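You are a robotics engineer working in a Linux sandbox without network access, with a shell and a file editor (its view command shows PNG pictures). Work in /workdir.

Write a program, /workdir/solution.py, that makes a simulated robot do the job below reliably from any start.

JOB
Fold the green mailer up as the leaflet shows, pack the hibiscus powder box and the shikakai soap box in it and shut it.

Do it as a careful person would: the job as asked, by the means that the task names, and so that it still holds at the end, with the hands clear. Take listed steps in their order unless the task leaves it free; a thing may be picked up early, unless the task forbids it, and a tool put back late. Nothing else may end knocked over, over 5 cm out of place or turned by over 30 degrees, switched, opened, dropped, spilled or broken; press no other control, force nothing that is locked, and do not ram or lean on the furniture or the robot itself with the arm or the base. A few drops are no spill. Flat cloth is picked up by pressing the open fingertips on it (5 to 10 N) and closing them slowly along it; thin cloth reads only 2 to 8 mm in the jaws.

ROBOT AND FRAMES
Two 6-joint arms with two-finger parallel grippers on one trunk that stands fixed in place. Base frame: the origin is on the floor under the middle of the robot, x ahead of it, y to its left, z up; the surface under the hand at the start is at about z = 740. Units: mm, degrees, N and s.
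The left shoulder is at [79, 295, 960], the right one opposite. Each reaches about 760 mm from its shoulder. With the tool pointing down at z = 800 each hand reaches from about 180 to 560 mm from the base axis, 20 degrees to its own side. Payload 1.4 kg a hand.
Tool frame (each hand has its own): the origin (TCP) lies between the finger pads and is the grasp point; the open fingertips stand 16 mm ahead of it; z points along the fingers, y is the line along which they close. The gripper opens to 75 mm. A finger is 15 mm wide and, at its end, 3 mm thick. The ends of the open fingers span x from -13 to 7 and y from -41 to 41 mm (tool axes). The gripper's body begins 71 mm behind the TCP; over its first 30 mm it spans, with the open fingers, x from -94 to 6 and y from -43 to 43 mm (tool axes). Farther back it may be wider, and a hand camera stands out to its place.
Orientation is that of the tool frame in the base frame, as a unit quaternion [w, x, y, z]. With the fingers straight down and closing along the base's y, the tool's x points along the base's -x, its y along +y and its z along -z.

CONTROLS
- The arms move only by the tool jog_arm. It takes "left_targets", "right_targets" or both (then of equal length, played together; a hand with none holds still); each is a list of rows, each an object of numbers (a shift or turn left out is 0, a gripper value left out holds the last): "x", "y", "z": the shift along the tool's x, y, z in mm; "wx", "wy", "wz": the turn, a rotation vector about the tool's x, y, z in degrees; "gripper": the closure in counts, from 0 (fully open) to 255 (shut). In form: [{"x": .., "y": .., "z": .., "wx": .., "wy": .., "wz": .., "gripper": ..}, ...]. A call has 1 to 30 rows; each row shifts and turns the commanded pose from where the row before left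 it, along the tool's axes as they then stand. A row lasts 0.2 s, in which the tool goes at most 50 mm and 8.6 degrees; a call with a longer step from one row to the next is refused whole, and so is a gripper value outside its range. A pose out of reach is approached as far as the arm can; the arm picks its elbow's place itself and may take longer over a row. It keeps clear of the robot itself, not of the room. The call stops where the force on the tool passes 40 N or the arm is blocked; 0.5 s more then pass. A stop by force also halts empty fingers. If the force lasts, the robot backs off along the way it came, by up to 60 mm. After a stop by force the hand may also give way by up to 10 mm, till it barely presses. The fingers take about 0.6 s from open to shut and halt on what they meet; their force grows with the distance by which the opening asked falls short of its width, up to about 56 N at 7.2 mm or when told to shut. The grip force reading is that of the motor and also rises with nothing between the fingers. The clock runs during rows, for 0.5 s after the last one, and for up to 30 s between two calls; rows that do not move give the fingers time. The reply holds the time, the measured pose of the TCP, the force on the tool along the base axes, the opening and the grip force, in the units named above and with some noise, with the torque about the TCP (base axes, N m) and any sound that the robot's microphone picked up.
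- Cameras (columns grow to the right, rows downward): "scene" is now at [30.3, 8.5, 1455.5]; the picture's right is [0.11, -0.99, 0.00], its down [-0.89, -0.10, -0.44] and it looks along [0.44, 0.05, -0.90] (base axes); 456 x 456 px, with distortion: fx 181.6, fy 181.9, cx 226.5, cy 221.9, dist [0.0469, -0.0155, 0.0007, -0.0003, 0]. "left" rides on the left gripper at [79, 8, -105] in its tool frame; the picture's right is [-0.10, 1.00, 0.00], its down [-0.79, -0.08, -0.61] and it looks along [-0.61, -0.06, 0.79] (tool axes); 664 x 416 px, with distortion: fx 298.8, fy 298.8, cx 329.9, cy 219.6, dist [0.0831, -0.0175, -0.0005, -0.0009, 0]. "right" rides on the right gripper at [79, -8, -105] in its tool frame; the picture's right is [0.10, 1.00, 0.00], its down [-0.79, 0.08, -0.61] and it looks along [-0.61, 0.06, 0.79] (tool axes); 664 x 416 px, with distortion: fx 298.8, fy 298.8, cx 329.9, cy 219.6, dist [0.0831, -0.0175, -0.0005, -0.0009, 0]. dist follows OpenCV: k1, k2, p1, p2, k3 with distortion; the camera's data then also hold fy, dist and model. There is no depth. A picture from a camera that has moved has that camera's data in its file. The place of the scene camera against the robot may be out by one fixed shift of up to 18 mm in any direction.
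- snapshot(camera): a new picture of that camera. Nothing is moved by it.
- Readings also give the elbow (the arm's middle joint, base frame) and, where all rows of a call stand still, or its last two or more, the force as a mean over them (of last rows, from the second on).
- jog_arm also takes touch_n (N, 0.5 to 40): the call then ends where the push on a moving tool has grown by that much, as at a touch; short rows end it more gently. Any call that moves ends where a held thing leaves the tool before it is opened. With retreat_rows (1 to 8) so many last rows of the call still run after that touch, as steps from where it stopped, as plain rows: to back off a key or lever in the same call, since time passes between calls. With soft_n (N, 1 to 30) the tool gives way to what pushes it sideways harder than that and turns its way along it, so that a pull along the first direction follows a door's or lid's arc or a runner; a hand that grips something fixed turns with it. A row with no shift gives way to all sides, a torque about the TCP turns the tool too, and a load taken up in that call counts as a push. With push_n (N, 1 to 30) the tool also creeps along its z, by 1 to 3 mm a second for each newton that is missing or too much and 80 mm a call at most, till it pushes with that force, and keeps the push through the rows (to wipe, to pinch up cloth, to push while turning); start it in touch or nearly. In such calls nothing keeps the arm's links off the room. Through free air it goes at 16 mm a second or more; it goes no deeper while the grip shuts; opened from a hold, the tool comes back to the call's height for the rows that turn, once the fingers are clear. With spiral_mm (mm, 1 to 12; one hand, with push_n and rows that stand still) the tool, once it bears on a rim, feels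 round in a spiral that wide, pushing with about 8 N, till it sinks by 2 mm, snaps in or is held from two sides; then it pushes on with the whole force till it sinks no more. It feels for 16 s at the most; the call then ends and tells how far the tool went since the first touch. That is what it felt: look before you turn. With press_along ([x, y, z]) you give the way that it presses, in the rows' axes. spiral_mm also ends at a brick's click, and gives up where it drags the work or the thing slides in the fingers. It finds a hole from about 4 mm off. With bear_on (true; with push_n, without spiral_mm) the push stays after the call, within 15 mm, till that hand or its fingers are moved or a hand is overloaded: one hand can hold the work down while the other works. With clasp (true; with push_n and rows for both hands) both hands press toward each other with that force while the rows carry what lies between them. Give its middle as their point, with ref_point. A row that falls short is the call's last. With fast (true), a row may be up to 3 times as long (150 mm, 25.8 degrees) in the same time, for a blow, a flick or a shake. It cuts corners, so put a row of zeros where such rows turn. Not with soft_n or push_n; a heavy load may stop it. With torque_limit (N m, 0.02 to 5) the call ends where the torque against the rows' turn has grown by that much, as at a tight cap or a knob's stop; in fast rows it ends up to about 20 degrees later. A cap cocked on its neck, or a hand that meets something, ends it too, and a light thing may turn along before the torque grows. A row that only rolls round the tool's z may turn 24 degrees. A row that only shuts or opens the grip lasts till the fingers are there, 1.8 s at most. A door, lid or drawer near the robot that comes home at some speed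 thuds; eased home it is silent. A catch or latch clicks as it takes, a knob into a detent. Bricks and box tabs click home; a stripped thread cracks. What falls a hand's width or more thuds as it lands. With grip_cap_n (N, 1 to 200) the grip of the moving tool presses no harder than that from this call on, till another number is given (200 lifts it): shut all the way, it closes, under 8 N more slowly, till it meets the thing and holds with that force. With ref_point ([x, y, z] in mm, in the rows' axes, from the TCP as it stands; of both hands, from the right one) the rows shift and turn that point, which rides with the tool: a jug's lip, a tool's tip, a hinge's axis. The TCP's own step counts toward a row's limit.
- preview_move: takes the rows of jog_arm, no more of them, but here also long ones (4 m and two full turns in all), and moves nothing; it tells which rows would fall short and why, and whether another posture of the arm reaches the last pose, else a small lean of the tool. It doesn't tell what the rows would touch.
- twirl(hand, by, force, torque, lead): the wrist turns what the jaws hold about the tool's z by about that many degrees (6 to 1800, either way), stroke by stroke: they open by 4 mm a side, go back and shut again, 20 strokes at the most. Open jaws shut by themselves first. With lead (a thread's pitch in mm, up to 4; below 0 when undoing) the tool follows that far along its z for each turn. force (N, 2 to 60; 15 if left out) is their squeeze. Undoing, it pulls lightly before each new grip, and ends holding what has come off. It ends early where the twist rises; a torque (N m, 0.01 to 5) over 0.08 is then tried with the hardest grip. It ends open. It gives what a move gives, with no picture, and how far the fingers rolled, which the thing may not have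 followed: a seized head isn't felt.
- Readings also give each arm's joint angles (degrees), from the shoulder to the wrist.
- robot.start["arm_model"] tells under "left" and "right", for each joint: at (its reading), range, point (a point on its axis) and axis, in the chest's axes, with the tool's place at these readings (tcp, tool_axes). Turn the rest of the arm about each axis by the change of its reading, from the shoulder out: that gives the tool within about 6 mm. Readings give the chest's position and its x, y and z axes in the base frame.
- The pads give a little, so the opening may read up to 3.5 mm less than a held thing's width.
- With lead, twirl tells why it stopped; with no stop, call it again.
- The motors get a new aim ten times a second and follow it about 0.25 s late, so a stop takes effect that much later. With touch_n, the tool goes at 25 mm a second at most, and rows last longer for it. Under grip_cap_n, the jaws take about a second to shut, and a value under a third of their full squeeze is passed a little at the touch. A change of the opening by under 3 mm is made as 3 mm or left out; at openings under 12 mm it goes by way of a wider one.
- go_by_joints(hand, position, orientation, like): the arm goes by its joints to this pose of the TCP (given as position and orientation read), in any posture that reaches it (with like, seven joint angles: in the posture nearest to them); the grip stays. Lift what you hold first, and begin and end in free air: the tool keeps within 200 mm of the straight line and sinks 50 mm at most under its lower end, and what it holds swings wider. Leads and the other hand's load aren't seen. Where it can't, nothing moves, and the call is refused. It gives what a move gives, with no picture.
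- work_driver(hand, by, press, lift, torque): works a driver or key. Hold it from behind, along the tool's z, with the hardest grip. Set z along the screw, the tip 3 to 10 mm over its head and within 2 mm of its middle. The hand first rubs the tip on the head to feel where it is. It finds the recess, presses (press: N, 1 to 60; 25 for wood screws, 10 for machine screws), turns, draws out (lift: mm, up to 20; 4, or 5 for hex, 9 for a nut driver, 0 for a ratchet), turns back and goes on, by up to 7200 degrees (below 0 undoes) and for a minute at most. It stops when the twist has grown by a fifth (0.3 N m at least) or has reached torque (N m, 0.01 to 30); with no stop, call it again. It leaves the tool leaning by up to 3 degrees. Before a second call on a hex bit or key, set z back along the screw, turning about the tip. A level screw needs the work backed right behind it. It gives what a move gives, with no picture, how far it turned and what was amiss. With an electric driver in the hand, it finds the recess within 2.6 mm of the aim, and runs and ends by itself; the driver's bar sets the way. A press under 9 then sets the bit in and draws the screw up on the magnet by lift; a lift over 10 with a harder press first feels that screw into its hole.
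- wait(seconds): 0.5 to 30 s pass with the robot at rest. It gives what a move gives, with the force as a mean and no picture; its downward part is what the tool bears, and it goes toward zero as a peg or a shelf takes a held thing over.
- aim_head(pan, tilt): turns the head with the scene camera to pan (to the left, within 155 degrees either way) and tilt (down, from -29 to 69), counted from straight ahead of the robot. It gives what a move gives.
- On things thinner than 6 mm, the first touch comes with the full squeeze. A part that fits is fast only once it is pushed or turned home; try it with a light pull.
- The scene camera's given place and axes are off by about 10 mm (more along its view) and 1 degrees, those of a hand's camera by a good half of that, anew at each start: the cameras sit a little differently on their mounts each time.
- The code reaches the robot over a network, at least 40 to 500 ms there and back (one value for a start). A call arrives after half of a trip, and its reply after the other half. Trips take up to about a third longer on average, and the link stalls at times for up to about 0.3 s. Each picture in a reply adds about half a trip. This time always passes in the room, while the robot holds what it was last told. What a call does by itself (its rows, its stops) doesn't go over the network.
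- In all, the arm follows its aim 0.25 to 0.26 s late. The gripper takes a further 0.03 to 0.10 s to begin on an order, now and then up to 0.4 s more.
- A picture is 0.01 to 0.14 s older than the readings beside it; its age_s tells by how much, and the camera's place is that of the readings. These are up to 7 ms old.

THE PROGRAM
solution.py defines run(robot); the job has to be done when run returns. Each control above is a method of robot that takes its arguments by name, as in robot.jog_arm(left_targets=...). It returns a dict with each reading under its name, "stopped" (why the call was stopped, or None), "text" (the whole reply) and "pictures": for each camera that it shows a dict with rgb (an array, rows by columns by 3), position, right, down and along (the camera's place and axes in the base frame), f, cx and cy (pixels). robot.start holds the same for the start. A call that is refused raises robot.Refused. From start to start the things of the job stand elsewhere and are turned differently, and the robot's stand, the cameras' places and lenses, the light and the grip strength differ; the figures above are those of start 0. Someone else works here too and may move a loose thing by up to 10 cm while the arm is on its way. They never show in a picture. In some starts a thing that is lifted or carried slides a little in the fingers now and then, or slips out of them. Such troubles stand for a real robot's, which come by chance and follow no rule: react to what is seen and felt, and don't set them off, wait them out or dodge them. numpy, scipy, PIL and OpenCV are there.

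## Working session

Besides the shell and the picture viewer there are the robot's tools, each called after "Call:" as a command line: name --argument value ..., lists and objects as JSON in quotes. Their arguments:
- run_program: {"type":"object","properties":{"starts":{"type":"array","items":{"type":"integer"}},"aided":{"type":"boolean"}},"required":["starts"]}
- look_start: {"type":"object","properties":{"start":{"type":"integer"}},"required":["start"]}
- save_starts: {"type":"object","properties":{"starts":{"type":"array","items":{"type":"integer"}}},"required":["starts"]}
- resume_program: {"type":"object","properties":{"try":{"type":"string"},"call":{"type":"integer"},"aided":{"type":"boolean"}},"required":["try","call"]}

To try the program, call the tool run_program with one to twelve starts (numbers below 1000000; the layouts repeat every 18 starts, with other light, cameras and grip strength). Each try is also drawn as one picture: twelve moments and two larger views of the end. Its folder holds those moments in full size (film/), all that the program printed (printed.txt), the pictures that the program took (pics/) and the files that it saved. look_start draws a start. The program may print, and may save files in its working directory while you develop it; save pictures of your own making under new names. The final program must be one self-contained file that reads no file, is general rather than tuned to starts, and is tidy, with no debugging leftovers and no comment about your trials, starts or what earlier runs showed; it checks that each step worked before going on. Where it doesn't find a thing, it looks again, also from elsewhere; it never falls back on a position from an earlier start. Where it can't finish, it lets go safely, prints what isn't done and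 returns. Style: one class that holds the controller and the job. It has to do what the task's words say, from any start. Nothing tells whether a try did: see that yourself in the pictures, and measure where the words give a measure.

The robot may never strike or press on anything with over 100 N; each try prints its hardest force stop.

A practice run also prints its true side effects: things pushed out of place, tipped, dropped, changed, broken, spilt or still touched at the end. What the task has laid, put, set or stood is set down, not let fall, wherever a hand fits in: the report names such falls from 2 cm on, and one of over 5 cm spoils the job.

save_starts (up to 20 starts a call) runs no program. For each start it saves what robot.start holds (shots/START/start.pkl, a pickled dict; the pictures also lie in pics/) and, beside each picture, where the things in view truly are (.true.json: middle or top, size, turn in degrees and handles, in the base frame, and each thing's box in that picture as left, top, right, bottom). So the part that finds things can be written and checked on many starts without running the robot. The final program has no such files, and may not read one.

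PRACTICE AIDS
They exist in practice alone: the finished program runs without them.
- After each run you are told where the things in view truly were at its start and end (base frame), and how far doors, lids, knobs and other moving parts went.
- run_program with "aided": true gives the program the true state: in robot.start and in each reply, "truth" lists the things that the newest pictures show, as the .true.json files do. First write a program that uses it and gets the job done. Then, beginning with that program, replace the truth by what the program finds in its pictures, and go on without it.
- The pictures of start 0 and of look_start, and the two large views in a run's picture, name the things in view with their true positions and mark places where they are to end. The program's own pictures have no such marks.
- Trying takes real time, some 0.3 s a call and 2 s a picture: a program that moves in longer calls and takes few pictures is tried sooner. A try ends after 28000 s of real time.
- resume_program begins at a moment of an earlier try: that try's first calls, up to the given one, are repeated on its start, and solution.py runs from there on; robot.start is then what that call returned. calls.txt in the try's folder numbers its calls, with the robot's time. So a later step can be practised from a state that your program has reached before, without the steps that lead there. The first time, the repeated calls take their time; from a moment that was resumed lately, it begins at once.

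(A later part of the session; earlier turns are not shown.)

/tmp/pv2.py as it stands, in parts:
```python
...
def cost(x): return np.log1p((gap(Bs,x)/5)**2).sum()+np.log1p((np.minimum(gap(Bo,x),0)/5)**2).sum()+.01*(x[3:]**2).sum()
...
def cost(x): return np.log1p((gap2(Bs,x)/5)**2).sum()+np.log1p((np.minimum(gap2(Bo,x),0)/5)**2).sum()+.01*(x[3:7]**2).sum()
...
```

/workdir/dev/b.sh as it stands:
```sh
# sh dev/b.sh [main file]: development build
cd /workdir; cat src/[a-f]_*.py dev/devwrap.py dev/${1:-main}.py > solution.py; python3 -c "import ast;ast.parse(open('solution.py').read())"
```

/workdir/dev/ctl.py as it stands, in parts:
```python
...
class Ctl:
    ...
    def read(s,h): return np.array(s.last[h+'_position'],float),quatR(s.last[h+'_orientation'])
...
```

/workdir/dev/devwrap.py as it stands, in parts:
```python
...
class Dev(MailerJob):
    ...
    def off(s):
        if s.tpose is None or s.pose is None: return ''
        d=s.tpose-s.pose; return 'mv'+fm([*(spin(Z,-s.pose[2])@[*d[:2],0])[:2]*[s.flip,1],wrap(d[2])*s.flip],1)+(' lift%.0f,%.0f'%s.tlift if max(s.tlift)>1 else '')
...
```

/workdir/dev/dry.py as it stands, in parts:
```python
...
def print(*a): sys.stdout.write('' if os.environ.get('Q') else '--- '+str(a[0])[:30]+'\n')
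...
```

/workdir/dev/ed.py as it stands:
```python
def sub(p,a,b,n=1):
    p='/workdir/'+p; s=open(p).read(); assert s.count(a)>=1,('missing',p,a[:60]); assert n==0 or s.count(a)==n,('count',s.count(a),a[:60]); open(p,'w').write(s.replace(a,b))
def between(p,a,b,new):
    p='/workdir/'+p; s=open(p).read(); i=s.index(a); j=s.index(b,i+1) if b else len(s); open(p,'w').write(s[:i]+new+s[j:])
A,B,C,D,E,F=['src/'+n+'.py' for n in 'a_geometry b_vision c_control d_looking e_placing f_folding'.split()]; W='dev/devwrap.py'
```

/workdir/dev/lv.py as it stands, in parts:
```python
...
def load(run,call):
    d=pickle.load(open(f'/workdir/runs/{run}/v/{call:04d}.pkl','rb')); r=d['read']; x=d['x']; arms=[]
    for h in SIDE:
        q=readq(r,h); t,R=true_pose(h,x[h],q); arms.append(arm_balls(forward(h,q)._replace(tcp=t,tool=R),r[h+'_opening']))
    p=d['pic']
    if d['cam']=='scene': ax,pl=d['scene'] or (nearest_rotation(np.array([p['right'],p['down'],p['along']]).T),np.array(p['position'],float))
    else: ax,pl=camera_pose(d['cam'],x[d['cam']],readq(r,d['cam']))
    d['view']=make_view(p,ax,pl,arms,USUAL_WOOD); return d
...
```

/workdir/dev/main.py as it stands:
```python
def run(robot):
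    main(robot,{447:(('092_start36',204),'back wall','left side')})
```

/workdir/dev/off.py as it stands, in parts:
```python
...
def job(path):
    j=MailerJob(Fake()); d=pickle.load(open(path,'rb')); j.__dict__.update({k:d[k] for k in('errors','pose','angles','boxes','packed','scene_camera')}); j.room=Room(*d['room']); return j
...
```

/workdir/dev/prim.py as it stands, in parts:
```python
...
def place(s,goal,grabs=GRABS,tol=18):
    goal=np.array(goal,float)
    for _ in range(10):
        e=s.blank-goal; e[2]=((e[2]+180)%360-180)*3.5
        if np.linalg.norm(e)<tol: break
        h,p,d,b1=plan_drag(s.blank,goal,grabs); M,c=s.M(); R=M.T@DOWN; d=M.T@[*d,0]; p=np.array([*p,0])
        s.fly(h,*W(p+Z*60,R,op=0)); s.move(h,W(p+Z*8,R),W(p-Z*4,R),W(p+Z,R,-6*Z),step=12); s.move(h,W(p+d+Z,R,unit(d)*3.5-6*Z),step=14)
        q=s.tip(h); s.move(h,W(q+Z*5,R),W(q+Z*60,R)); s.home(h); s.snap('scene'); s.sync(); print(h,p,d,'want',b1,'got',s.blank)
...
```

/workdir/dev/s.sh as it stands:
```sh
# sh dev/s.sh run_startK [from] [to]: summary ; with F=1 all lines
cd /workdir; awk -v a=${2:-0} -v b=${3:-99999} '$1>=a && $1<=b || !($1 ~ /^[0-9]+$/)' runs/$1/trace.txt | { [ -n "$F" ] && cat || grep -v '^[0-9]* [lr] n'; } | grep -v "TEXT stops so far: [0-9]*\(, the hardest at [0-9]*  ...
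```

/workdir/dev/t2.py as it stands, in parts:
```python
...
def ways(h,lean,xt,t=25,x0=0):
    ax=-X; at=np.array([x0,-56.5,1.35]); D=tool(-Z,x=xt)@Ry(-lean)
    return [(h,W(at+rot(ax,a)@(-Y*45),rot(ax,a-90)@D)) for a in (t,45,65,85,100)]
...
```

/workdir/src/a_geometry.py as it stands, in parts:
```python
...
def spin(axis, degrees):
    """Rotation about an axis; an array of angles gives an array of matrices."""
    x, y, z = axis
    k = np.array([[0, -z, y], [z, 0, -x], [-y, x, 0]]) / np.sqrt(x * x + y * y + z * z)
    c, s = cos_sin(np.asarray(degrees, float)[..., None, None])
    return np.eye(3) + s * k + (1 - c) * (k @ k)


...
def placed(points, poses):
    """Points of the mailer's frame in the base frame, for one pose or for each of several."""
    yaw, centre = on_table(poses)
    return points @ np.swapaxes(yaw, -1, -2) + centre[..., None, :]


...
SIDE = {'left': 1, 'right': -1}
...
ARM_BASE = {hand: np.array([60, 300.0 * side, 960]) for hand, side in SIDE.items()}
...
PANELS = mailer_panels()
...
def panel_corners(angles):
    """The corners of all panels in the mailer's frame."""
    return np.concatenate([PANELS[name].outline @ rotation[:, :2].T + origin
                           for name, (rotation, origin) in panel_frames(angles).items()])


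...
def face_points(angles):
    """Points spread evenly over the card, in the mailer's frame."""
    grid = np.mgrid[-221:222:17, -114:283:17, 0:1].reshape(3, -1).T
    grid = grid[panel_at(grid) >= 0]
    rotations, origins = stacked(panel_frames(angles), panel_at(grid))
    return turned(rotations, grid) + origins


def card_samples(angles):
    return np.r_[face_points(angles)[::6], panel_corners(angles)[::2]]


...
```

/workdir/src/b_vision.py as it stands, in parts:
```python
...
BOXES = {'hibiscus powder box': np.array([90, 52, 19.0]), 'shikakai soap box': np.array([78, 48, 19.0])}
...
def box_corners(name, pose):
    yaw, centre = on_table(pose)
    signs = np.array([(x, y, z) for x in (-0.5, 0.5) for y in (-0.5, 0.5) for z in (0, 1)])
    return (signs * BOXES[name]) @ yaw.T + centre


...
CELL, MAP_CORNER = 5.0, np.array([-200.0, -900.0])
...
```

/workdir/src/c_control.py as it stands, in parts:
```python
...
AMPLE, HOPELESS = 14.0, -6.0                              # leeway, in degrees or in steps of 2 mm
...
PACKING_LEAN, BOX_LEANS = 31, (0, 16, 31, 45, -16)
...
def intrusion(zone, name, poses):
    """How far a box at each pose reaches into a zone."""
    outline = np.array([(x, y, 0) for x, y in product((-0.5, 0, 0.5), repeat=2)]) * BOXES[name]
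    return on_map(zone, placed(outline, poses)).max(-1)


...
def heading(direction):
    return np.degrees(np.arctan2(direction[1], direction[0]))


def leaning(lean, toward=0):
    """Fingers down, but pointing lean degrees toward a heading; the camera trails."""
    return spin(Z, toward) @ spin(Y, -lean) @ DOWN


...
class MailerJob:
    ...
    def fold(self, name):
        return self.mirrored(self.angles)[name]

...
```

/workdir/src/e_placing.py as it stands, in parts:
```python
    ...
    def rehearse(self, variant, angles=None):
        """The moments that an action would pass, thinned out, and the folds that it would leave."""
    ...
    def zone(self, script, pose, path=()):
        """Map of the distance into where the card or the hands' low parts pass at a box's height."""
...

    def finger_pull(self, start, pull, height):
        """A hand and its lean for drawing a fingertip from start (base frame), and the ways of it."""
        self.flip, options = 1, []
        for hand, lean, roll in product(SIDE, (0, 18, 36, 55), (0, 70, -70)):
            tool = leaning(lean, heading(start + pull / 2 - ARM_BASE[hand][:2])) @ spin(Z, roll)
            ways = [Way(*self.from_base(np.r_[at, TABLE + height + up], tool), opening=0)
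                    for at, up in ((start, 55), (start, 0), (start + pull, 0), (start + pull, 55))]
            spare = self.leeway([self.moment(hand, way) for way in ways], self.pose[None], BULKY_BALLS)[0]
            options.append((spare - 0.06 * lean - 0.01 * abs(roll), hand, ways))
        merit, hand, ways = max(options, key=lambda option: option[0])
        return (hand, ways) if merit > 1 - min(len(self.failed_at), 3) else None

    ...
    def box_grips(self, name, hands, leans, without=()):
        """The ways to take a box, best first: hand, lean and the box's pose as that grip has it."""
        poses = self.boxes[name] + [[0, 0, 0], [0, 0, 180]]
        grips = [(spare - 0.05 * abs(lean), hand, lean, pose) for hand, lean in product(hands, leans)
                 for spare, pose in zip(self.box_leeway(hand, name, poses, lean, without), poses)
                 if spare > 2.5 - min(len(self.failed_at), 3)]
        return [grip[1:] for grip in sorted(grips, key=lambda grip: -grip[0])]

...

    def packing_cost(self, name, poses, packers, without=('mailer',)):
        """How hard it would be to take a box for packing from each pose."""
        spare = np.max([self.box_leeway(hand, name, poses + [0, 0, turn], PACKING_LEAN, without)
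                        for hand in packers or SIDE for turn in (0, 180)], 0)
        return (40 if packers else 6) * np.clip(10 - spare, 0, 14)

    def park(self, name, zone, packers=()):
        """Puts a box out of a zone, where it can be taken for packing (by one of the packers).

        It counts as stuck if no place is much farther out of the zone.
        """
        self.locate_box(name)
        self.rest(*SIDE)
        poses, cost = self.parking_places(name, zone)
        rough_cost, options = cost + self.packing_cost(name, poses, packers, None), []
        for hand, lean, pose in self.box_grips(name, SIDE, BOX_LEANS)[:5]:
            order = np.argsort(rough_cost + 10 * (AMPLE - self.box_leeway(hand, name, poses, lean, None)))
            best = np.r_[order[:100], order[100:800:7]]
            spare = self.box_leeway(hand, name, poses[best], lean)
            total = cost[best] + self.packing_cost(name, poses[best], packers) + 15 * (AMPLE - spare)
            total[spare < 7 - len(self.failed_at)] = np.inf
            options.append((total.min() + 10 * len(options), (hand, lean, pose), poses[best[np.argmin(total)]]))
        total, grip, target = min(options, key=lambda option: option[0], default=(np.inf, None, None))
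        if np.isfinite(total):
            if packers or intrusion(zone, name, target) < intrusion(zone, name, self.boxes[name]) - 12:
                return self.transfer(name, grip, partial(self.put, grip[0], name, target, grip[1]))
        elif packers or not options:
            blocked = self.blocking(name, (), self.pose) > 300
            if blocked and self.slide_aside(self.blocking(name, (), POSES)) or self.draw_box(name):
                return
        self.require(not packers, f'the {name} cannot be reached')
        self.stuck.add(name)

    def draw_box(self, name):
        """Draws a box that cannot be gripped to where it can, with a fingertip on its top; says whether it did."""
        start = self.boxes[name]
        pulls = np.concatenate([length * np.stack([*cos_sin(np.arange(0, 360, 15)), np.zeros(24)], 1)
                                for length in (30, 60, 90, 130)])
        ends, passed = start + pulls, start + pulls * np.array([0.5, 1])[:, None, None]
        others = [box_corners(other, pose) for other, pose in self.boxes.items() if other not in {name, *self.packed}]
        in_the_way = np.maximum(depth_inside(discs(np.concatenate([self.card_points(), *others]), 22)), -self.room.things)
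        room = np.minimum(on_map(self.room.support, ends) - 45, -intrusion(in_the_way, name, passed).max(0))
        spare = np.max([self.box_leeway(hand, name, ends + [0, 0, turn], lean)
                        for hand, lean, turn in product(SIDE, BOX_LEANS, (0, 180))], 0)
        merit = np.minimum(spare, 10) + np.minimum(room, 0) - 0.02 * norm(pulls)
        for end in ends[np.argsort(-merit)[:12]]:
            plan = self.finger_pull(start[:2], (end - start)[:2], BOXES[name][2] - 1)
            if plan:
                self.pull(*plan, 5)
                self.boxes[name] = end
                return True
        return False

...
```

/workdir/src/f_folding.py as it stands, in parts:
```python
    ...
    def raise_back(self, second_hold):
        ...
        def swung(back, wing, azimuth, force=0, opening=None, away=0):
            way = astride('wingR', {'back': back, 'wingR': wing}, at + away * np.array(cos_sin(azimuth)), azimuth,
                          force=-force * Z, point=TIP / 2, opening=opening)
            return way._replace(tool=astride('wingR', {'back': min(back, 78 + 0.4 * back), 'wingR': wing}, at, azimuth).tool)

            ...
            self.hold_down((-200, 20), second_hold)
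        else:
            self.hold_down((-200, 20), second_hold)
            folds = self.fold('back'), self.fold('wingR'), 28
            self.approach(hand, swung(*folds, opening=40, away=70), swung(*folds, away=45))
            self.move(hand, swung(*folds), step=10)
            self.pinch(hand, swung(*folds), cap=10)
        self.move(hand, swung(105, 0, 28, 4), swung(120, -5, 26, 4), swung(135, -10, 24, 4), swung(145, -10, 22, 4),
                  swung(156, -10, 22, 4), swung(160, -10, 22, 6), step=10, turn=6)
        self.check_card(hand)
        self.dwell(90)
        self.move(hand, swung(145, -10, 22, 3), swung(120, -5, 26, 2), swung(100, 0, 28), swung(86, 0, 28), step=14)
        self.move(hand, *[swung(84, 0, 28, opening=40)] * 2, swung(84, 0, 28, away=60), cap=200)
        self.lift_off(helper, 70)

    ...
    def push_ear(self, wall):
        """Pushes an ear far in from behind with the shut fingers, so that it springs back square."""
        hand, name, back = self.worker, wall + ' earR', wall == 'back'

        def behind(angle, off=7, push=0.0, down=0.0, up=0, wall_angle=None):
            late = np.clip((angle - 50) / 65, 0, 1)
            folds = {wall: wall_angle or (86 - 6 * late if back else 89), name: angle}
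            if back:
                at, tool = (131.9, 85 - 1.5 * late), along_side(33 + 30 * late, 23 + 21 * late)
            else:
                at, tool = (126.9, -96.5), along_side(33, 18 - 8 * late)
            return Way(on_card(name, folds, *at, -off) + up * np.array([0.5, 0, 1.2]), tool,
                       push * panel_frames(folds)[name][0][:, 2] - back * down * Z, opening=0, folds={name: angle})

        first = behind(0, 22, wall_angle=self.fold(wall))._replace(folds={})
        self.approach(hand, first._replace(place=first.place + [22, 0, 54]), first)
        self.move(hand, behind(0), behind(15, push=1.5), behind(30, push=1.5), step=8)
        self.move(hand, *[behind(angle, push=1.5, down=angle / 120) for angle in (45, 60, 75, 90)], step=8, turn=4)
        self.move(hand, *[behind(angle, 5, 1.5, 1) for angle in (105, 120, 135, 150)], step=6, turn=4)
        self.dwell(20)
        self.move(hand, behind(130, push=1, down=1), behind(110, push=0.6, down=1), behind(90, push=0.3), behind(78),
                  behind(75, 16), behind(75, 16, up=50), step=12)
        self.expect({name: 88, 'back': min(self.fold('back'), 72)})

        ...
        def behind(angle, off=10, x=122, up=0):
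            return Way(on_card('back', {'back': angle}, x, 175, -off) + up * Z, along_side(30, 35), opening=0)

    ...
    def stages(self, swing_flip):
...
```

```bash
cd /workdir; python3 - <<'EOF'
exec(open('dev/ed.py').read())
sub(F,"swung(156, -10, 22, 4), swung(160, -10, 22, 6), step=10, turn=6)","swung(158, -10, 22, 5), step=10, turn=6)")
sub(F,"""        first = behind(0, 22, wall_angle=self.fold(wall))._replace(folds={})
""","""        first = behind(min(self.fold(name), 0), 22, wall_angle=self.fold(wall))._replace(folds={})
""")
EOF
W=130 sh dev/s.sh 092_start57 | grep -vE "LOOK|> (hold|pry|take|push|nudge|crease|roll|seat)|SAVE prep|GLANCE" | cut -c1-110 | head -120
```

```text
40 CAL 308,-162,-121 mv-8.3,9.2,0.1 0.1,0.3,0.1,1.6,-0.7,1.1,-0.0,0.1,0.4,-0.8,1.3,0.2,0.5,-0.5,-3.2,1.2,3.5,-
40 SAVE the front wall is not up t72 real111
41 COURSE 308,-162,-121 -> 340,-100,0 cost 0 togo 160
41 > drag
52 COURSE 275,-119,-102 -> 340,-100,0 cost 0 togo 141
52 > park hibiscus powder box
54 BOX hibi 606,-15,-25 true 612,-16,749,-25,0
55 > pick left hibiscus powder box 606,-15,-25
65 > put left hibiscus powder box 660,80,0
72 COURSE 275,-119,-102 -> 360,-100,0 cost 0 togo 104
72 > drag
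83 COURSE 390,-156,-76 -> 360,-100,0 cost 0 togo 80
83 > drag
94 COURSE 333,-161,-56 -> 360,-100,0 cost 0 togo 61
94 > drag
105 COURSE 344,-129,-45 -> 360,-100,0 cost 0 togo 49
105 > drag
105 > park shikakai soap box
107 BOX shik 549,166,108 true 559,166,749,109,0
108 > pick left shikakai soap box 549,166,288
117 > put left shikakai soap box 560,220,-20
123 COURSE 344,-129,-45 -> 360,-100,0 cost 0 togo 48
123 > drag
133 COURSE 370,-98,-32 -> 360,-100,0 cost 0 togo 34
133 > drag
144 COURSE 351,-91,-27 -> 360,-100,0 cost 0 togo 29
144 > drag
154 COURSE 371,-96,-21 -> 360,-100,0 cost 0 togo 24
154 > drag
165 COURSE 360,-99,-19 -> 360,-100,0 cost 0 togo 21
165 > drag
176 COURSE 346,-80,-7 -> 360,-100,0 cost 0 togo 12
176 > drag
187 PREP front wall is  358,-88,-5 1 right leeway 11 165s
224 SAVE the lid is not lifted t468 real352
225 COURSE 353,-90,-6 -> 380,-160,-38 cost 0 togo 35
225 > carry
239 PREP lid is not lif 382,-155,-37 -1 right leeway 14 19s
240 > lift_wing
267 SAVE the back wall is not up t548 real399
268 COURSE 381,-156,-37 -> 340,-80,-105 cost 69 togo 177
268 > park hibiscus powder box
270 BOX hibi 660,79,-0 true 668,81,749,0,0
272 > pick left hibiscus powder box 660,79,-0
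280 > put left hibiscus powder box 680,160,20
287 COURSE 381,-156,-37 -> 340,-80,-105 cost 19 togo 129
287 > carry
300 PREP back wall is n 345,-79,-105 -1 left leeway 13 41s
337 SAVE the right ears are not in t713 real503
338 COURSE 345,-78,-106 -> 480,20,-105 cost 0 togo 66
338 > carry
351 PREP right ears are 480,19,-105 1 right leeway 14 20s
388 SAVE the left ears are not in t853 real636
389 COURSE 481,18,-105 -> 440,-100,-98 cost 0 togo 48
389 > carry
403 PREP left ears are  443,-100,-98 -1 left leeway 14 17s
441 SAVE the right side is not locked t994 real765
442 COURSE 444,-100,-98 -> 480,40,-98 cost 0 togo 54
442 > carry
455 PREP right side is  480,36,-98 1 right leeway 14 25s
530 SAVE the left side is not locked t1209 real985
531 COURSE 482,34,-98 -> 400,-160,-90 cost 280 togo 385
531 > carry
545 COURSE 405,-158,-90 -> 405,-158,-90 cost 319 togo 314
545 PREP left side is n 405,-158,-90 -1 left leeway 6 22s
612 SAVE the hibiscus powder box is not packed t1401 real1145
613 COURSE 403,-158,-90 -> 400,-140,-98 cost 200 togo 211
613 PREP hibiscus powde 403,-158,-90 1 right leeway 13 7s
616 BOX hibi 679,158,19 true 687,160,749,20,0
617 > park hibiscus powder box
619 BOX hibi 678,156,19 true 687,160,749,20,0
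622 > pick left hibiscus powder box 678,156,19
632 > put left hibiscus powder box 260,-140,-80
641 BOX hibi 261,-141,100 true 274,-140,749,-80,0
641 > pick right hibiscus powder box 261,-141,100
666 SAVE the shikakai soap box is not packed t1516 real1197
667 COURSE 410,-157,-90 -> 410,-157,-90 cost 203 togo 205
667 PREP shikakai soap  410,-157,-90 1 right leeway 14 9s
670 BOX shik 590,265,-30 true 598,266,749,151,0
671 > park shikakai soap box
673 BOX shik 590,265,-30 true 598,266,749,151,0
675 > draw_box shikakai soap box
675 SETBACK the shikakai soap box cannot be reached
675 > recover
682 COURSE 410,-157,-90 -> 380,-200,-105 cost 204 togo 222
682 PREP shikakai soap  410,-157,-90 1 left leeway 14 10s
685 BOX shik 591,267,151 true 598,266,749,151,0
685 > park shikakai soap box
687 BOX shik 592,265,-29 true 598,266,749,151,0
688 > draw_box shikakai soap box
688 SETBACK the shikakai soap box cannot be reached
688 > recover
695 COURSE 410,-157,-90 -> 400,-220,-112 cost 201 togo 224
695 > carry
708 COURSE 401,-218,-112 -> 401,-218,-112 cost 201 togo 202
708 PREP shikakai soap  401,-218,-112 1 right leeway 14 25s
711 BOX shik 592,267,151 true 598,266,749,151,0
712 > park shikakai soap box
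714 BOX shik 589,264,-30 true 598,266,749,151,0
716 > draw_box shikakai soap box
716 SETBACK the shikakai soap box cannot be reached
716 > recover
723 COURSE 401,-218,-112 -> 360,-260,-128 cost 202 togo 222
723 PREP shikakai soap  401,-218,-112 1 right leeway 14 6s
726 BOX shik 589,264,-30 true 598,266,749,151,0
727 > park shikakai soap box
729 BOX shik 590,266,151 true 598,266,749,151,0
731 > draw_box shikakai soap box
731 SETBACK the shikakai soap box cannot be reached
731 > recover
738 COURSE 400,-218,-112 -> 360,-260,-128 cost 204 togo 225
738 > carry
752 COURSE 363,-259,-127 -> 363,-259,-127 cost 207 togo 208
752 PREP shikakai soap  363,-259,-127 1 right leeway 14 25s
755 BOX shik 590,267,-29 true 598,266,749,151,0
756 > park shikakai soap box
758 BOX shik 590,264,-29 true 598,266,749,151,0
760 > draw_box shikakai soap box
760 SETBACK the shikakai soap box cannot be reached
760 > recover
```

```bash
cd /workdir; python3 - <<'EOF'
import pickle,glob,numpy as np
np.set_printoptions(precision=0,suppress=True)
for f in sorted(glob.glob('runs/092_start57/state_*.pkl'),key=lambda f:int(f.split('_')[-1][:-4]))[:16]:
    d=pickle.load(open(f,'rb')); print(f[-8:],d['pose'],{k[:4]:v for k,v in d['boxes'].items()},{k[:4]:v[[0,1,3]] for k,v in d['tbox'].items()},d['stuck'])
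EOF
grep -n "def spot_boxes" -A42 src/d_looking.py; grep -n "def locate_box" -A36 src/d_looking.py
```

```text
e_40.pkl [ 308. -162. -121.] {'hibi': array([603., -21., 155.]), 'shik': array([550., 165., 107.])} {'hibi': array([612., -16., -25.]), 'shik': array([559., 166., 109.])} set()
_187.pkl [358. -88.  -5.] {'hibi': array([659.,  76., 179.]), 'shik': array([560., 221., -19.])} {'hibi': array([668.,  81.,   0.]), 'shik': array([570., 221., 160.])} set()
_224.pkl [353. -90.  -6.] {'hibi': array([659.,  76., 179.]), 'shik': array([560., 221., -19.])} {'hibi': array([668.,  81.,   0.]), 'shik': array([570., 221., 160.])} set()
_239.pkl [ 382. -155.  -37.] {'hibi': array([658.,  77., 178.]), 'shik': array([559., 220., 160.])} {'hibi': array([668.,  81.,   0.]), 'shik': array([570., 221., 160.])} set()
_267.pkl [ 381. -156.  -37.] {'hibi': array([658.,  77., 178.]), 'shik': array([559., 220., 160.])} {'hibi': array([668.,  81.,   0.]), 'shik': array([570., 221., 160.])} set()
_300.pkl [ 345.  -79. -105.] {'shik': array([561., 221., -19.]), 'hibi': array([680., 160.,  20.])} {'hibi': array([687., 160.,  20.]), 'shik': array([570., 221., 160.])} set()
_337.pkl [ 345.  -78. -106.] {'shik': array([561., 221., -19.]), 'hibi': array([680., 160.,  20.])} {'hibi': array([687., 160.,  20.]), 'shik': array([570., 221., 160.])} set()
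_351.pkl [ 480.   19. -105.] {'shik': array([560., 221., 161.]), 'hibi': array([680., 160.,  20.])} {'hibi': array([687., 160.,  20.]), 'shik': array([594., 252., 165.])} set()
_388.pkl [ 481.   18. -105.] {'shik': array([560., 221., 161.]), 'hibi': array([680., 160.,  20.])} {'hibi': array([687., 160.,  20.]), 'shik': array([594., 252., 165.])} set()
_403.pkl [ 443. -100.  -98.] {'shik': array([587., 254., 161.]), 'hibi': array([677., 155.,   8.])} {'hibi': array([687., 160.,  20.]), 'shik': array([594., 252., 165.])} set()
_441.pkl [ 444. -100.  -98.] {'shik': array([587., 254., 161.]), 'hibi': array([677., 155.,   8.])} {'hibi': array([687., 160.,  20.]), 'shik': array([594., 252., 165.])} set()
_455.pkl [480.  36. -98.] {'shik': array([586., 253., 163.]), 'hibi': array([682., 159.,  22.])} {'hibi': array([687., 160.,  20.]), 'shik': array([598., 265., 152.])} set()
_530.pkl [482.  34. -98.] {'shik': array([586., 253., 163.]), 'hibi': array([682., 159.,  22.])} {'hibi': array([687., 160.,  20.]), 'shik': array([598., 266., 151.])} set()
_545.pkl [ 405. -158.  -90.] {'shik': array([586., 253., 163.]), 'hibi': array([682., 159.,  22.])} {'hibi': array([687., 160.,  20.]), 'shik': array([598., 266., 151.])} set()
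_612.pkl [ 403. -158.  -90.] {'shik': array([586., 253., 163.]), 'hibi': array([682., 159.,  22.])} {'hibi': array([687., 160.,  20.]), 'shik': array([598., 266., 151.])} set()
_613.pkl [ 403. -158.  -90.] {'shik': array([586., 253., 163.]), 'hibi': array([682., 159.,  22.])} {'hibi': array([687., 160.,  20.]), 'shik': array([598., 266., 151.])} set()
126:    def spot_boxes(self, scene):
127-        """Notes where the scene camera shows the boxes that were not yet packed."""
128-        for name in sorted(set(BOXES) - self.packed):
129-            found = find_box(scene, name, self.on_the_table)
130-            if found and len(self.clicked) == 2 and self.in_mailer(on_table(found[0])[1]):
131-                self.packed.add(name)
132-            elif found and found[1] < 5:
133-                self.boxes[name] = found[0]
134-
135-    def glance(self):
136-        """A quick look from above at the mailer and the boxes."""
137-        scene = self.view('scene')
138-        self.pose = self.roughly(scene).pose
139-        self.spot_boxes(scene)
140-
141-    def locate_box(self, name):
142-        """Measures a box's pose with a hand's camera, searching for it if it is not where it was."""
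143-        views, screens = [], placed_frames(self.pose, self.angles)
144-        for attempt, searching in enumerate((False, False, False, True, True, False, False)):
145-            if attempt or name not in self.boxes:
146-                self.rest(*SIDE)
147-                self.spot_boxes(self.view('scene'))
148-                self.require(name not in self.packed, f'the {name} already lies in the mailer')
149-            if searching or name not in self.boxes:
150-                hand, heights = list(SIDE)[attempt % 2], (200, 320)
151-                points = MAP_POINTS[::12, ::12][self.room.support[::12, ::12] > 0]
152-                points = points[norm(points - ARM_BASE[hand]) < 750]
153-            else:
154-                hand, heights = 'left' if self.boxes[name][1] > 0 else 'right', (70, 240)
155-                hand = OTHER[hand] if attempt in (2, 6) and abs(self.boxes[name][1]) < 250 else hand
156-                points = box_corners(name, self.boxes[name])
157-                points += 0.3 * (points - points.mean(0)) * [1, 1, 0]
158-            views.append(self.close_view(hand, points, views, heights, screens))
159-            found = find_box(views[-1], name, self.on_the_table)
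160-            if found and found[1] < (8 if searching or name not in self.boxes else 2.5):
161-                self.boxes[name] = found[0]
162-                if found[1] < 2.5:
163-                    return
164-        if name in self.boxes:
165-            self.slide_aside(6 * np.maximum(300 - norm((POSES - self.boxes[name])[..., :2]), 0))
166-        raise Setback(f'the {name} cannot be found')
167-
168-    def survey(self):
141:    def locate_box(self, name):
142-        """Measures a box's pose with a hand's camera, searching for it if it is not where it was."""
143-        views, screens = [], placed_frames(self.pose, self.angles)
144-        for attempt, searching in enumerate((False, False, False, True, True, False, False)):
145-            if attempt or name not in self.boxes:
146-                self.rest(*SIDE)
147-                self.spot_boxes(self.view('scene'))
148-                self.require(name not in self.packed, f'the {name} already lies in the mailer')
149-            if searching or name not in self.boxes:
150-                hand, heights = list(SIDE)[attempt % 2], (200, 320)
151-                points = MAP_POINTS[::12, ::12][self.room.support[::12, ::12] > 0]
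152-                points = points[norm(points - ARM_BASE[hand]) < 750]
153-            else:
154-                hand, heights = 'left' if self.boxes[name][1] > 0 else 'right', (70, 240)
155-                hand = OTHER[hand] if attempt in (2, 6) and abs(self.boxes[name][1]) < 250 else hand
156-                points = box_corners(name, self.boxes[name])
157-                points += 0.3 * (points - points.mean(0)) * [1, 1, 0]
158-            views.append(self.close_view(hand, points, views, heights, screens))
159-            found = find_box(views[-1], name, self.on_the_table)
160-            if found and found[1] < (8 if searching or name not in self.boxes else 2.5):
161-                self.boxes[name] = found[0]
162-                if found[1] < 2.5:
163-                    return
164-        if name in self.boxes:
165-            self.slide_aside(6 * np.maximum(300 - norm((POSES - self.boxes[name])[..., :2]), 0))
166-        raise Setback(f'the {name} cannot be found')
167-
168-    def survey(self):
169-        """Finds the blank, the boxes and the free room from above, with the arms drawn in."""
170-        for hand in SIDE:
171-            chain = forward(hand, np.linspace(self.joints(hand), REST, 16))
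172-            self.play(hand, [(tcp, tool, FULL_OPENING) for tcp, tool in zip(chain.tcp, chain.tool)])
173-        for pan, tilt in ((0, 60), (-30, 55), (30, 55)):
174-            self.call('aim_head', pan=pan, tilt=tilt)
175-            scene = self.view('scene')
176-            self.pose = np.array([390.0, -100, 0])
177-            fit = self.roughly(scene, 220, 180)
```

```bash
cd /workdir; cat dev/off.py; grep -n "def discs" -A14 src/*.py; grep -n "def depth_inside" -A8 src/*.py; grep -n "def on_map" -A8 src/*.py; grep -n "^MAP" src/*.py; grep -n "def card_samples" -A14 src/a_geometry.py
```

```text
"""offline job object from a saved state"""
import glob,pickle,time,sys
exec(''.join(open(f).read() for f in sorted(glob.glob('/workdir/src/[a-f]_*.py'))))
np.set_printoptions(precision=1,suppress=True,linewidth=220)
class Fake:
    class Refused(Exception): pass
    def __init__(s):
        s.start={'text':'','stopped':None}
        for h in SIDE:
            c=forward(h,REST); s.start.update({h+'_position':c.tcp,h+'_orientation':np.roll(Rotation.from_matrix(c.tool).as_quat(),1),h+'_opening':0,h+'_gripper_force':0})
def job(path):
    j=MailerJob(Fake()); d=pickle.load(open(path,'rb')); j.__dict__.update({k:d[k] for k in('errors','pose','angles','boxes','packed','scene_camera')}); j.room=Room(*d['room']); return j
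def explain(j,script,pose,rigid=ARM_BALLS,thr=8):
    poses=np.array([pose],float); yaw,centre=on_table(poses); resting={h:j.balls(h,REST[None],0) for h in SIDE}; arms=dict(resting); worst={}
    for i,m in enumerate(script):
        if m.tcp is None: arms[m.hand]=resting[m.hand]; continue
        q,margin,cmd=j.postures(m,poses); chain=forward(m.hand,q)._replace(tcp=centre+yaw@m.tcp,tool=yaw@m.tool); balls=arms[m.hand]=arm_balls(chain,m.opening)
        own=(balls[:,:rigid]-centre[:,None])@yaw; card=panel_cuboids(panel_frames(m.angles))
        apart=norm(balls[:,:BULKY_BALLS,None]-arms[OTHER[m.hand]][:,None,:BULKY_BALLS])-RADII[:BULKY_BALLS]-RADII[:BULKY_BALLS,None]
        jn=np.minimum(q-LIMITS[:,0],LIMITS[:,1]-q)[0].argmin()+1
        v={f'joint{jn}':margin[0],'cmd':joint_margin(cmd)[0]+5,'room':j.room_gap(balls,RADII)[0],'trunk':(cuboid_gap(balls,TRUNK)-RADII).min(),'card':(cuboid_gap(own,card)-RADII[:rigid]).min(),'table':(own[...,2]-RADII[:rigid]).min(),'arms':min(apart[:,:ARM_BALLS].min(),apart[...,:ARM_BALLS].min()),'cardlee':j.card_leeway(m.angles,poses)[0]}
        if m.place[2]<6: v['support']=on_map(j.room.support,centre+yaw@m.place)[0]
        for k,a in v.items():
            if a<worst.get(k,(thr*(1 if k[0]=='j' or k in('cmd','cardlee') else 3),))[0]: worst[k]=(round(a),i,m.hand[0],m.place.round().astype(int).tolist())
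    return worst
src/b_vision.py:373:def discs(points, radii):
src/b_vision.py-374-    """A mask on the map with a disc round each point."""
src/b_vision.py-375-    mask = np.zeros(MAP_POINTS.shape[:2], np.uint8)
src/b_vision.py-376-    for cell, radius in zip((points[:, :2] - MAP_CORNER) / CELL, np.broadcast_to(radii, len(points))):
src/b_vision.py-377-        cv2.circle(mask, (round(cell[1]), round(cell[0])), round(radius / CELL), 1, -1)
src/b_vision.py-378-    return mask > 0
src/b_vision.py-379-
src/b_vision.py-380-
src/b_vision.py-381-def map_room(scene, close_views, mailer, boxes):
src/b_vision.py-382-    """Free is the table's top round the mailer where it shows bare, and the air from there to the robot.
src/b_vision.py-383-
src/b_vision.py-384-    The floor may have the table's hue, so its edge is taken where the brightness steps.
src/b_vision.py-385-    """
src/b_vision.py-386-    def bare(view, farthest):
src/b_vision.py-387-        colour = is_wood(view) | is_green(view) | (view.red > 0.075)
src/b_vision.py:363:def depth_inside(mask):
src/b_vision.py-364-    """Distance of each cell from the mask's border; negative outside."""
src/b_vision.py-365-    return CELL * (distance_transform_edt(mask) - distance_transform_edt(~mask))
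src/b_vision.py-366-
src/b_vision.py-367-
src/b_vision.py-368-def hull_of(mask):
src/b_vision.py-369-    corners = cv2.convexHull(np.int32(np.argwhere(mask)[:, ::-1]))
src/b_vision.py-370-    return cv2.fillConvexPoly(np.zeros(mask.shape, np.uint8), corners, 1) > 0
src/b_vision.py-371-
src/b_vision.py:358:def on_map(field, points):
src/b_vision.py-359-    cells = np.clip(np.round((points[..., :2] - MAP_CORNER) / CELL), 0, np.array(field.shape) - 1)
src/b_vision.py-360-    return field[cells[..., 0].astype(int), cells[..., 1].astype(int)]
src/b_vision.py-361-
src/b_vision.py-362-
src/b_vision.py-363-def depth_inside(mask):
src/b_vision.py-364-    """Distance of each cell from the mask's border; negative outside."""
src/b_vision.py-365-    return CELL * (distance_transform_edt(mask) - distance_transform_edt(~mask))
src/b_vision.py-366-
src/b_vision.py:353:MAP_POINTS = np.dstack([np.mgrid[-200:1100:CELL, -900:700:CELL].transpose(1, 2, 0), np.full((260, 320), TABLE)])
349:def card_samples(angles):
350-    return np.r_[face_points(angles)[::6], panel_corners(angles)[::2]]
351-
352-
353-def blank_labels():
354-    """A map of the flat blank, two cells a millimetre, with the number of the panel in each."""
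355-    labels = np.full((1200, 1200), -1, np.int32)
356-    for number, panel in enumerate(PANELS.values()):
357-        cv2.fillPoly(labels, [np.int32(np.round((panel.outline + 300) * 16))], number, shift=3)
358-    return labels
359-
360-
361-def panel_at(points):
362-    cells = np.clip(np.round((points[..., :2] + 300) * 2), 0, 1199).astype(int)
363-    return LABELS[cells[..., 1], cells[..., 0]]
```

```bash
cd /workdir; cat > /tmp/z.py <<'EOF'
exec(open('/workdir/dev/off.py').read())
j=job('/workdir/runs/092_start57/state_337.pkl'); print({k:round(v) for k,v in j.angles.items()}, j.packed)
st=j.stages(-1)[3]; sc=j.rehearse(st.variants[0])[0]
pose=np.array([480,20,-105.]); j.stuck=set()
z=j.zone(sc,pose,[pose]); n='shikakai soap box'
print(intrusion(z,n,j.boxes[n]))
p=card_samples(j.angles); low=p[p[:,2]<40]; print(len(p),low[np.argsort(low[:,0])[:12]])
img=np.uint8(z>0)*120
for c in box_corners(n,j.boxes[n]): img[tuple(np.int32((c[:2]-MAP_CORNER)/CELL))]=255
cv2.imwrite('/workdir/pics/x.png',cv2.resize(img[::-1,::-1],None,fx=3,fy=3,interpolation=0))
EOF
python3 /tmp/z.py
```

```text
{'front': 86, 'back': 83, 'lid': 0, 'tuck': 0, 'outerR': 0, 'topR': 0, 'innerR': 0, 'back earR': 0, 'front earR': -9, 'wingR': 0, 'outerL': 0, 'topL': 0, 'innerL': 0, 'back earL': 0, 'front earL': -9, 'wingL': 0} set()
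-11.180339887498949
119 [[-225.3  -50.6    1.4]
 [-221.   -46.     1.4]
 [-204.   -46.     1.4]
 [-187.   -46.     1.4]
 [-170.   -46.     1.4]
 [-163.1  -53.5    1.4]
 [-163.1   53.5    1.4]
 [-156.2  -58.     1.4]
 [-156.2   53.5    1.4]
 [-153.   -46.     1.4]
 [-153.    56.     1.4]
 [-141.6  -65.2    8.3]]
```

```bash
cd /workdir; sed -n 255,350p src/a_geometry.py; grep -n "card_samples\|card_points\|face_points\|panel_corners" src/[b-f]*.py | cut -c1-140
```

```text
def mailer_panels():
    """The panels of the flat blank, parents first. A positive angle folds a panel up and in."""
    def mirrored(outline):
        return [(-x, y) for x, y in outline[::-1]]

    def whole(half):
        return half + mirrored(half)

    ear = [(89.9, 60), (138.5, 60.5), (142.3, 64), (142.3, 102), (117, 115.8), (89.9, 117.8)]
    panels = {
        'base': (None, (0, 0), (1, 0), whole([(93.3, -56.5), (93.3, 56.5)])),
        'front': ('base', (0, -56.5), (-1, 0), whole(
            [(4, -109.6), (8, -112.5), (10.5, -119.5), (89.9, -119.5), (89.9, -56.5)])),
        'back': ('base', (0, 56.5), (1, 0), whole([(89.9, 56.5), (89.9, 119.6)])),
        'lid': ('back', (0, 119.6), (1, 0), whole([(82, 119.6), (82, 229.3)])),
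        'tuck': ('lid', (0, 229.3), (1, 0), whole(
            [(77.5, 229.3), (77.5, 265), (76, 273), (71.5, 279.2), (65.3, 283.5), (58, 285.3)]))}
    for side, sign in (('R', 1), ('L', -1)):
        for name, parent, x, outline in (
                ('outer', 'base', 93.3, [(93.3, -58), (156.2, -58), (156.2, 58), (93.3, 58)]),
                ('top', 'outer' + side, 156.2,
                 [(156.2, -53.5), (163.1, -53.5), (163.1, 53.5), (156.2, 53.5)]),
                ('inner', 'top' + side, 163.1,
                 [(163.1, -53.5), (225.3, -50.6), (225.3, 50.6), (163.1, 53.5)]),
                ('back ear', 'back', 89.9, ear),
                ('front ear', 'front', 89.9, [(x, -y) for x, y in ear[::-1]]),
                ('wing', 'lid', 82, [(82, 122), (90, 124), (101, 128.5), (112.5, 137), (125, 151),
                                     (136, 168), (136, 204), (82, 222.7)])):
            panels[name + side] = (parent, (sign * x, 0), (0, -sign),
                                   outline if sign > 0 else mirrored(outline))
    return {name: Panel(parent, np.array([*hinge, 0.0]), np.array([*axis, 0.0]), np.array(outline))
            for name, (parent, hinge, axis, outline) in panels.items()}


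PANELS = mailer_panels()
FOLDS = list(PANELS)[1:]


def panel_frames(angles):
    """Rotation and origin that take each panel from the flat blank into the mailer's frame."""
    frames = {'base': (np.eye(3), Z * CARD / 2)}
    for name in FOLDS:
        panel, angle = PANELS[name], angles.get(name, 0)
        rotation, origin = frames[panel.parent]
        if angle:
            fold = spin(panel.axis, angle)
            rotation, origin = rotation @ fold, rotation @ (panel.hinge - fold @ panel.hinge) + origin
        frames[name] = rotation, origin
    return frames


def placed_frames(pose, angles):
    """The same into the base frame."""
    yaw, centre = on_table(pose)
    return {name: (yaw @ rotation, yaw @ origin + centre)
            for name, (rotation, origin) in panel_frames(angles).items()}


def panel_cuboids(frames):
    cuboids = []
    for name, (rotation, origin) in frames.items():
        low, high = PANELS[name].outline.min(0), PANELS[name].outline.max(0)
        cuboids.append((rotation, rotation[:, :2] @ (low + high) / 2 + origin,
                        np.r_[(high - low) / 2, CARD / 2]))
    return cuboids


def panel_corners(angles):
    """The corners of all panels in the mailer's frame."""
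    return np.concatenate([PANELS[name].outline @ rotation[:, :2].T + origin
                           for name, (rotation, origin) in panel_frames(angles).items()])


def on_card(name, angles, x, y, off=0):
    """Where a point of the flat blank is when folded, off its middle plane toward the inside."""
    rotation, origin = panel_frames(angles)[name]
    return rotation @ [x, y, off] + origin


def stacked(frames, numbers):
    """The frames of the panels with these numbers, as two arrays."""
    rotations, origins = zip(*frames.values())
    return np.array(rotations)[numbers], np.array(origins)[numbers]


def face_points(angles):
    """Points spread evenly over the card, in the mailer's frame."""
    grid = np.mgrid[-221:222:17, -114:283:17, 0:1].reshape(3, -1).T
    grid = grid[panel_at(grid) >= 0]
    rotations, origins = stacked(panel_frames(angles), panel_at(grid))
    return turned(rotations, grid) + origins


def card_samples(angles):
    return np.r_[face_points(angles)[::6], panel_corners(angles)[::2]]
src/b_vision.py:94:    points = face_points(angles)
src/b_vision.py:169:    rays, turn = placed(face_points({}), pose) - view.place, np.zeros(3)
src/d_looking.py:59:    def card_points(self):
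src/d_looking.py:60:        return placed(card_samples(self.angles), self.pose)
src/d_looking.py:107:                views.append(self.close_view(hand, self.card_points(), views))
src/d_looking.py:187:        q, axes, places, share = self.viewpoints(hand, self.card_points(), (55, 130), FULL_OPENING)
src/e_placing.py:23:        points = placed(card_samples(angles), poses)
src/e_placing.py:26:        weight = placed(face_points(angles).mean(0)[None], poses)[..., 0, :]
src/e_placing.py:69:        card, (yaw, centre) = depth_inside(discs(card_samples(self.angles), 20)), on_table(POSES)
src/e_placing.py:97:        points = [placed(card_samples(self.angles), step) for step in path]
src/e_placing.py:99:        points += [placed(card_samples(moment.angles), pose) for moment in moves[::12]]
src/e_placing.py:377:        card = depth_inside(discs(self.card_points(), 14))
src/e_placing.py:428:        in_the_way = np.maximum(depth_inside(discs(np.concatenate([self.card_points(), *others]), 22)), -self.room.thin
```

```bash
cd /workdir; python3 - <<'EOF'
exec(open('dev/ed.py').read())
sub(A,'''def face_points(angles):
    """Points spread evenly over the card, in the mailer's frame."""
    grid = np.mgrid[-221:222:17, -114:283:17, 0:1].reshape(3, -1).T
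''','''def face_points(angles, grid=FINE_GRID):
    """Points spread evenly over the card, in the mailer's frame."""
''')
sub(A,"    return np.r_[face_points(angles)[::6], panel_corners(angles)[::2]]","    return np.r_[face_points(angles, COARSE_GRID), panel_corners(angles)[::2]]")
sub(A,"FOLDS = list(PANELS)[1:]\n","""FOLDS = list(PANELS)[1:]
FINE_GRID = np.mgrid[-221:222:17, -114:283:17, 0:1].reshape(3, -1).T
COARSE_GRID = np.mgrid[-224:225:32, -116:283:33, 0:1].reshape(3, -1).T
""")
sub(E,"""    def finger_pull(self, start, pull, height):""","""    def finger_pull(self, start, pull, height, swerves=(0,)):""")
sub(E,"""        for hand, lean, roll in product(SIDE, (0, 18, 36, 55), (0, 70, -70)):
            tool = leaning(lean, heading(start + pull / 2 - ARM_BASE[hand][:2])) @ spin(Z, roll)
""","""        for hand, lean, swerve, roll in product(SIDE, (0, 18, 36, 55), swerves, (0, 70, -70)):
            tool = leaning(lean, heading(start + pull / 2 - ARM_BASE[hand][:2]) + swerve) @ spin(Z, roll)
""")
sub(E,"spare - 0.06 * lean - 0.01 * abs(roll), hand, ways","spare - 0.06 * lean - 0.01 * (abs(roll) + abs(swerve)), hand, ways")
sub(E,"self.finger_pull(start[:2], (end - start)[:2], BOXES[name][2] - 1)","self.finger_pull(start[:2], (end - start)[:2], BOXES[name][2] - 1, (0, 30, -30))")
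EOF
python3 /tmp/z.py | head -3; cat > /tmp/z2.py <<'EOF'
exec(open('/workdir/dev/off.py').read())
print(len(card_samples({})))
j=job('/workdir/runs/092_start57/state_667.pkl'); n='shikakai soap box'; j.boxes[n]=np.array([590,265,-30.])
j.pull=lambda hand,ways,f: print('PULL',hand,[placed(w.place[None],j.pose)[0] for w in ways[1:3]])
t=time.time(); print(j.draw_box(n),j.boxes[n],time.time()-t)
print(j.box_grips(n,SIDE,BOX_LEANS)[:3])
EOF
python3 /tmp/z2.py; cat dev/pl.py
```

```text
{'front': 86, 'back': 83, 'lid': 0, 'tuck': 0, 'outerR': 0, 'topR': 0, 'innerR': 0, 'back earR': 0, 'front earR': -9, 'wingR': 0, 'outerL': 0, 'topL': 0, 'innerL': 0, 'back earL': 0, 'front earL': -9, 'wingL': 0} set()
44.721359549995796
173 [[-225.3  -50.6    1.4]
173
PULL left [array([590., 265., 758.]), array([560., 213., 758.])]
True [560. 213. -30.] 0.9766135215759277
[('left', 16, array([560., 213., -30.])), ('left', 31, array([560., 213., -30.])), ('left', 45, array([560., 213., -30.]))]
"""planning only, on a saved state: python3 dev/pl.py state [first stage substring]"""
exec(open('/workdir/dev/off.py').read())
def fm(v): return ','.join('%.0f'%a for a in v)
class Dry(MailerJob):
    def view(s,c): return None
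    def spot_boxes(s,v): pass
    def look(s,*h): pass
    def glance(s): s.pose=s.end+s.random.normal(0,1,3)*[8,8,3]
    def locate_box(s,n): pass
    def mailer_moved(s): return False
    def rest(s,*h):
        if s.script is not None: MailerJob.rest(s,*h)
    def take_front(s,*a):
        if s.script is not None: MailerJob.take_front(s,*a)
    def let_go(s,*a):
        if s.script is not None: MailerJob.let_go(s,*a)
    def check_card(s,h): pass
    def rows_to(s,*a): return []
    def carry(s,path):
        ok=MailerJob.carry(s,path); say('carry',fm(s.pose) if ok else 'no'); s.pose=s.pose+ok*s.random.normal(0,1,3)*[4,4,1]; return ok
    def plan_drag(s,*a):
        for g,p,s.end in MailerJob.plan_drag(s,*a): yield g,p,s.end
    def pull(s,*a): say('pull')
    def transfer(s,name,grip,deliver): s.boxes[name]=deliver.args[2]+s.random.normal(0,1,3)*[4,4,2]; say('put',name[:4],grip[0][0],fm(deliver.args[2]))
    def park(s,n,*a):
        MailerJob.park(s,n,*a)
        if n in s.stuck: say('STUCK',n[:4],'%.0f'%intrusion(a[0],n,s.boxes[n]))
def say(*a): print(*a,end='; ',flush=True)
j=job(sys.argv[1]); j.__class__=Dry; t=time.time(); S=j.stages(min((1,-1),key=j.swing_cost) if j.angles['back']<30 else 1)
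while len(sys.argv)>2 and sys.argv[2] not in S[0].title: S.pop(0)
j.foresee(S)
for st in S:
    j.later_zones.pop(st.title,None); j.failed_at=[]
    for k in range(4):
        try:
            v=j.prepare(st); sc,ang=j.rehearse(v); say('\n ',st.title[4:18],fm(j.pose),'lee %.0f'%j.leeway(sc,j.pose[None])[0],'in %.0f'%max([intrusion(j.zone(sc,j.pose),n,p) for n,p in j.boxes.items()],default=-99))
            if v.box:
                for _ in range(3):
                    if j.box_grips(v.box,[v.worker],[PACKING_LEAN]): break
                    j.park(v.box,NOWHERE,[v.worker])
                else: raise Setback('no grip')
                del j.boxes[v.box]; j.packed.add(v.box)
            j.angles=ang; break
        except Setback as e: say('SETBACK',e); j.failed_at.append(j.pose)
    else: break
    if 'shikakai' in st.title: break
print('%.0fs'%(time.time()-t))
```

```bash
cd /workdir; printf 'def run(robot):\n    main(robot)\n' > dev/main.py; sh dev/b.sh; python3 -c "import ast;ast.parse(open('solution.py').read())"; (python3 dev/pl.py runs/092_start57/state_40.pkl > /tmp/p1.txt 2>&1 &); python3 dev/pl.py runs/092_start76/state_40.pkl 2>&1 | tail -15 || ls runs/092_start76; sleep 20; cat /tmp/p1.txt
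```

```text
pull; pull; pull; put shik r 440,-400,-100; pull; pull; pull; 
  front wall is  344,-14,136 lee 13 in -11; carry 360,-60,195; 
  lid is not lif 365,-63,195 lee 14 in -10; pull; put hibi l 560,200,-40; carry 340,-100,255; 
  back wall is n 336,-102,255 lee 14 in -20; carry 440,20,278; 
  right ears are 436,19,277 lee 14 in -36; carry 440,-100,262; 
  left ears are  442,-99,263 lee 14 in -22; carry 440,20,270; 
  right side is  437,19,271 lee 14 in -11; carry 440,-120,278; 
  left side is n 446,-125,279 lee 7 in -76; carry 380,-60,270; 
  hibiscus powde 385,-57,270 lee 14 in -162; 
  shikakai soap  385,-57,270 lee 14 in -195; 71s
pull; pull; pull; pull; pull; pull; pull; pull; 
  front wall is  363,-105,-6 lee 14 in -20; carry 360,-200,-22; 
  lid is not lif 364,-200,-23 lee 14 in -5; put hibi r 700,-180,0; put shik l 580,200,20; carry 340,-120,-90; carry 340,-80,-105; 
  back wall is n 337,-81,-104 lee 13 in -20; carry 440,20,-90; 
  right ears are 446,15,-88 lee 13 in -25; carry 440,-100,-98; 
  left ears are  445,-97,-97 lee 14 in -20; carry 440,20,-90; 
  right side is  439,26,-88 lee 14 in -35; carry 460,-120,-82; 
  left side is n 467,-115,-82 lee 6 in -60; carry 380,-40,-90; 
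  hibiscus powde 375,-40,-89 lee 14 in -145; put hibi r 280,-220,80; put hibi r 280,-220,80; put hibi r 280,-220,80; SETBACK no grip; 
  hibiscus powde 375,-40,-89 lee 14 in -36; 
  shikakai soap  375,-40,-89 lee 14 in -145; 78s
```

```bash
cd /workdir; python3 - <<'EOF'
exec(open('dev/ed.py').read())
sub(E,"    def packing_cost(self, name, poses, packers, without=('mailer',)):","    def packing_cost(self, name, poses, packers, without):")
sub(E,"""            total = cost[best] + self.packing_cost(name, poses[best], packers) + 15 * (AMPLE - spare)
""","""            total = cost[best] + 15 * (AMPLE - spare) + self.packing_cost(name, poses[best], packers,
                                                                          () if packers else ('mailer',))
""")
EOF
sh dev/b.sh; python3 dev/pl.py runs/092_start57/state_40.pkl | tail -3
```

```text
  left side is n 467,-115,-82 lee 6 in -60; carry 380,-40,-90; 
  hibiscus powde 375,-40,-89 lee 14 in -145; put hibi r 320,-220,-60; 
  shikakai soap  375,-40,-89 lee 14 in -145; 72s
```

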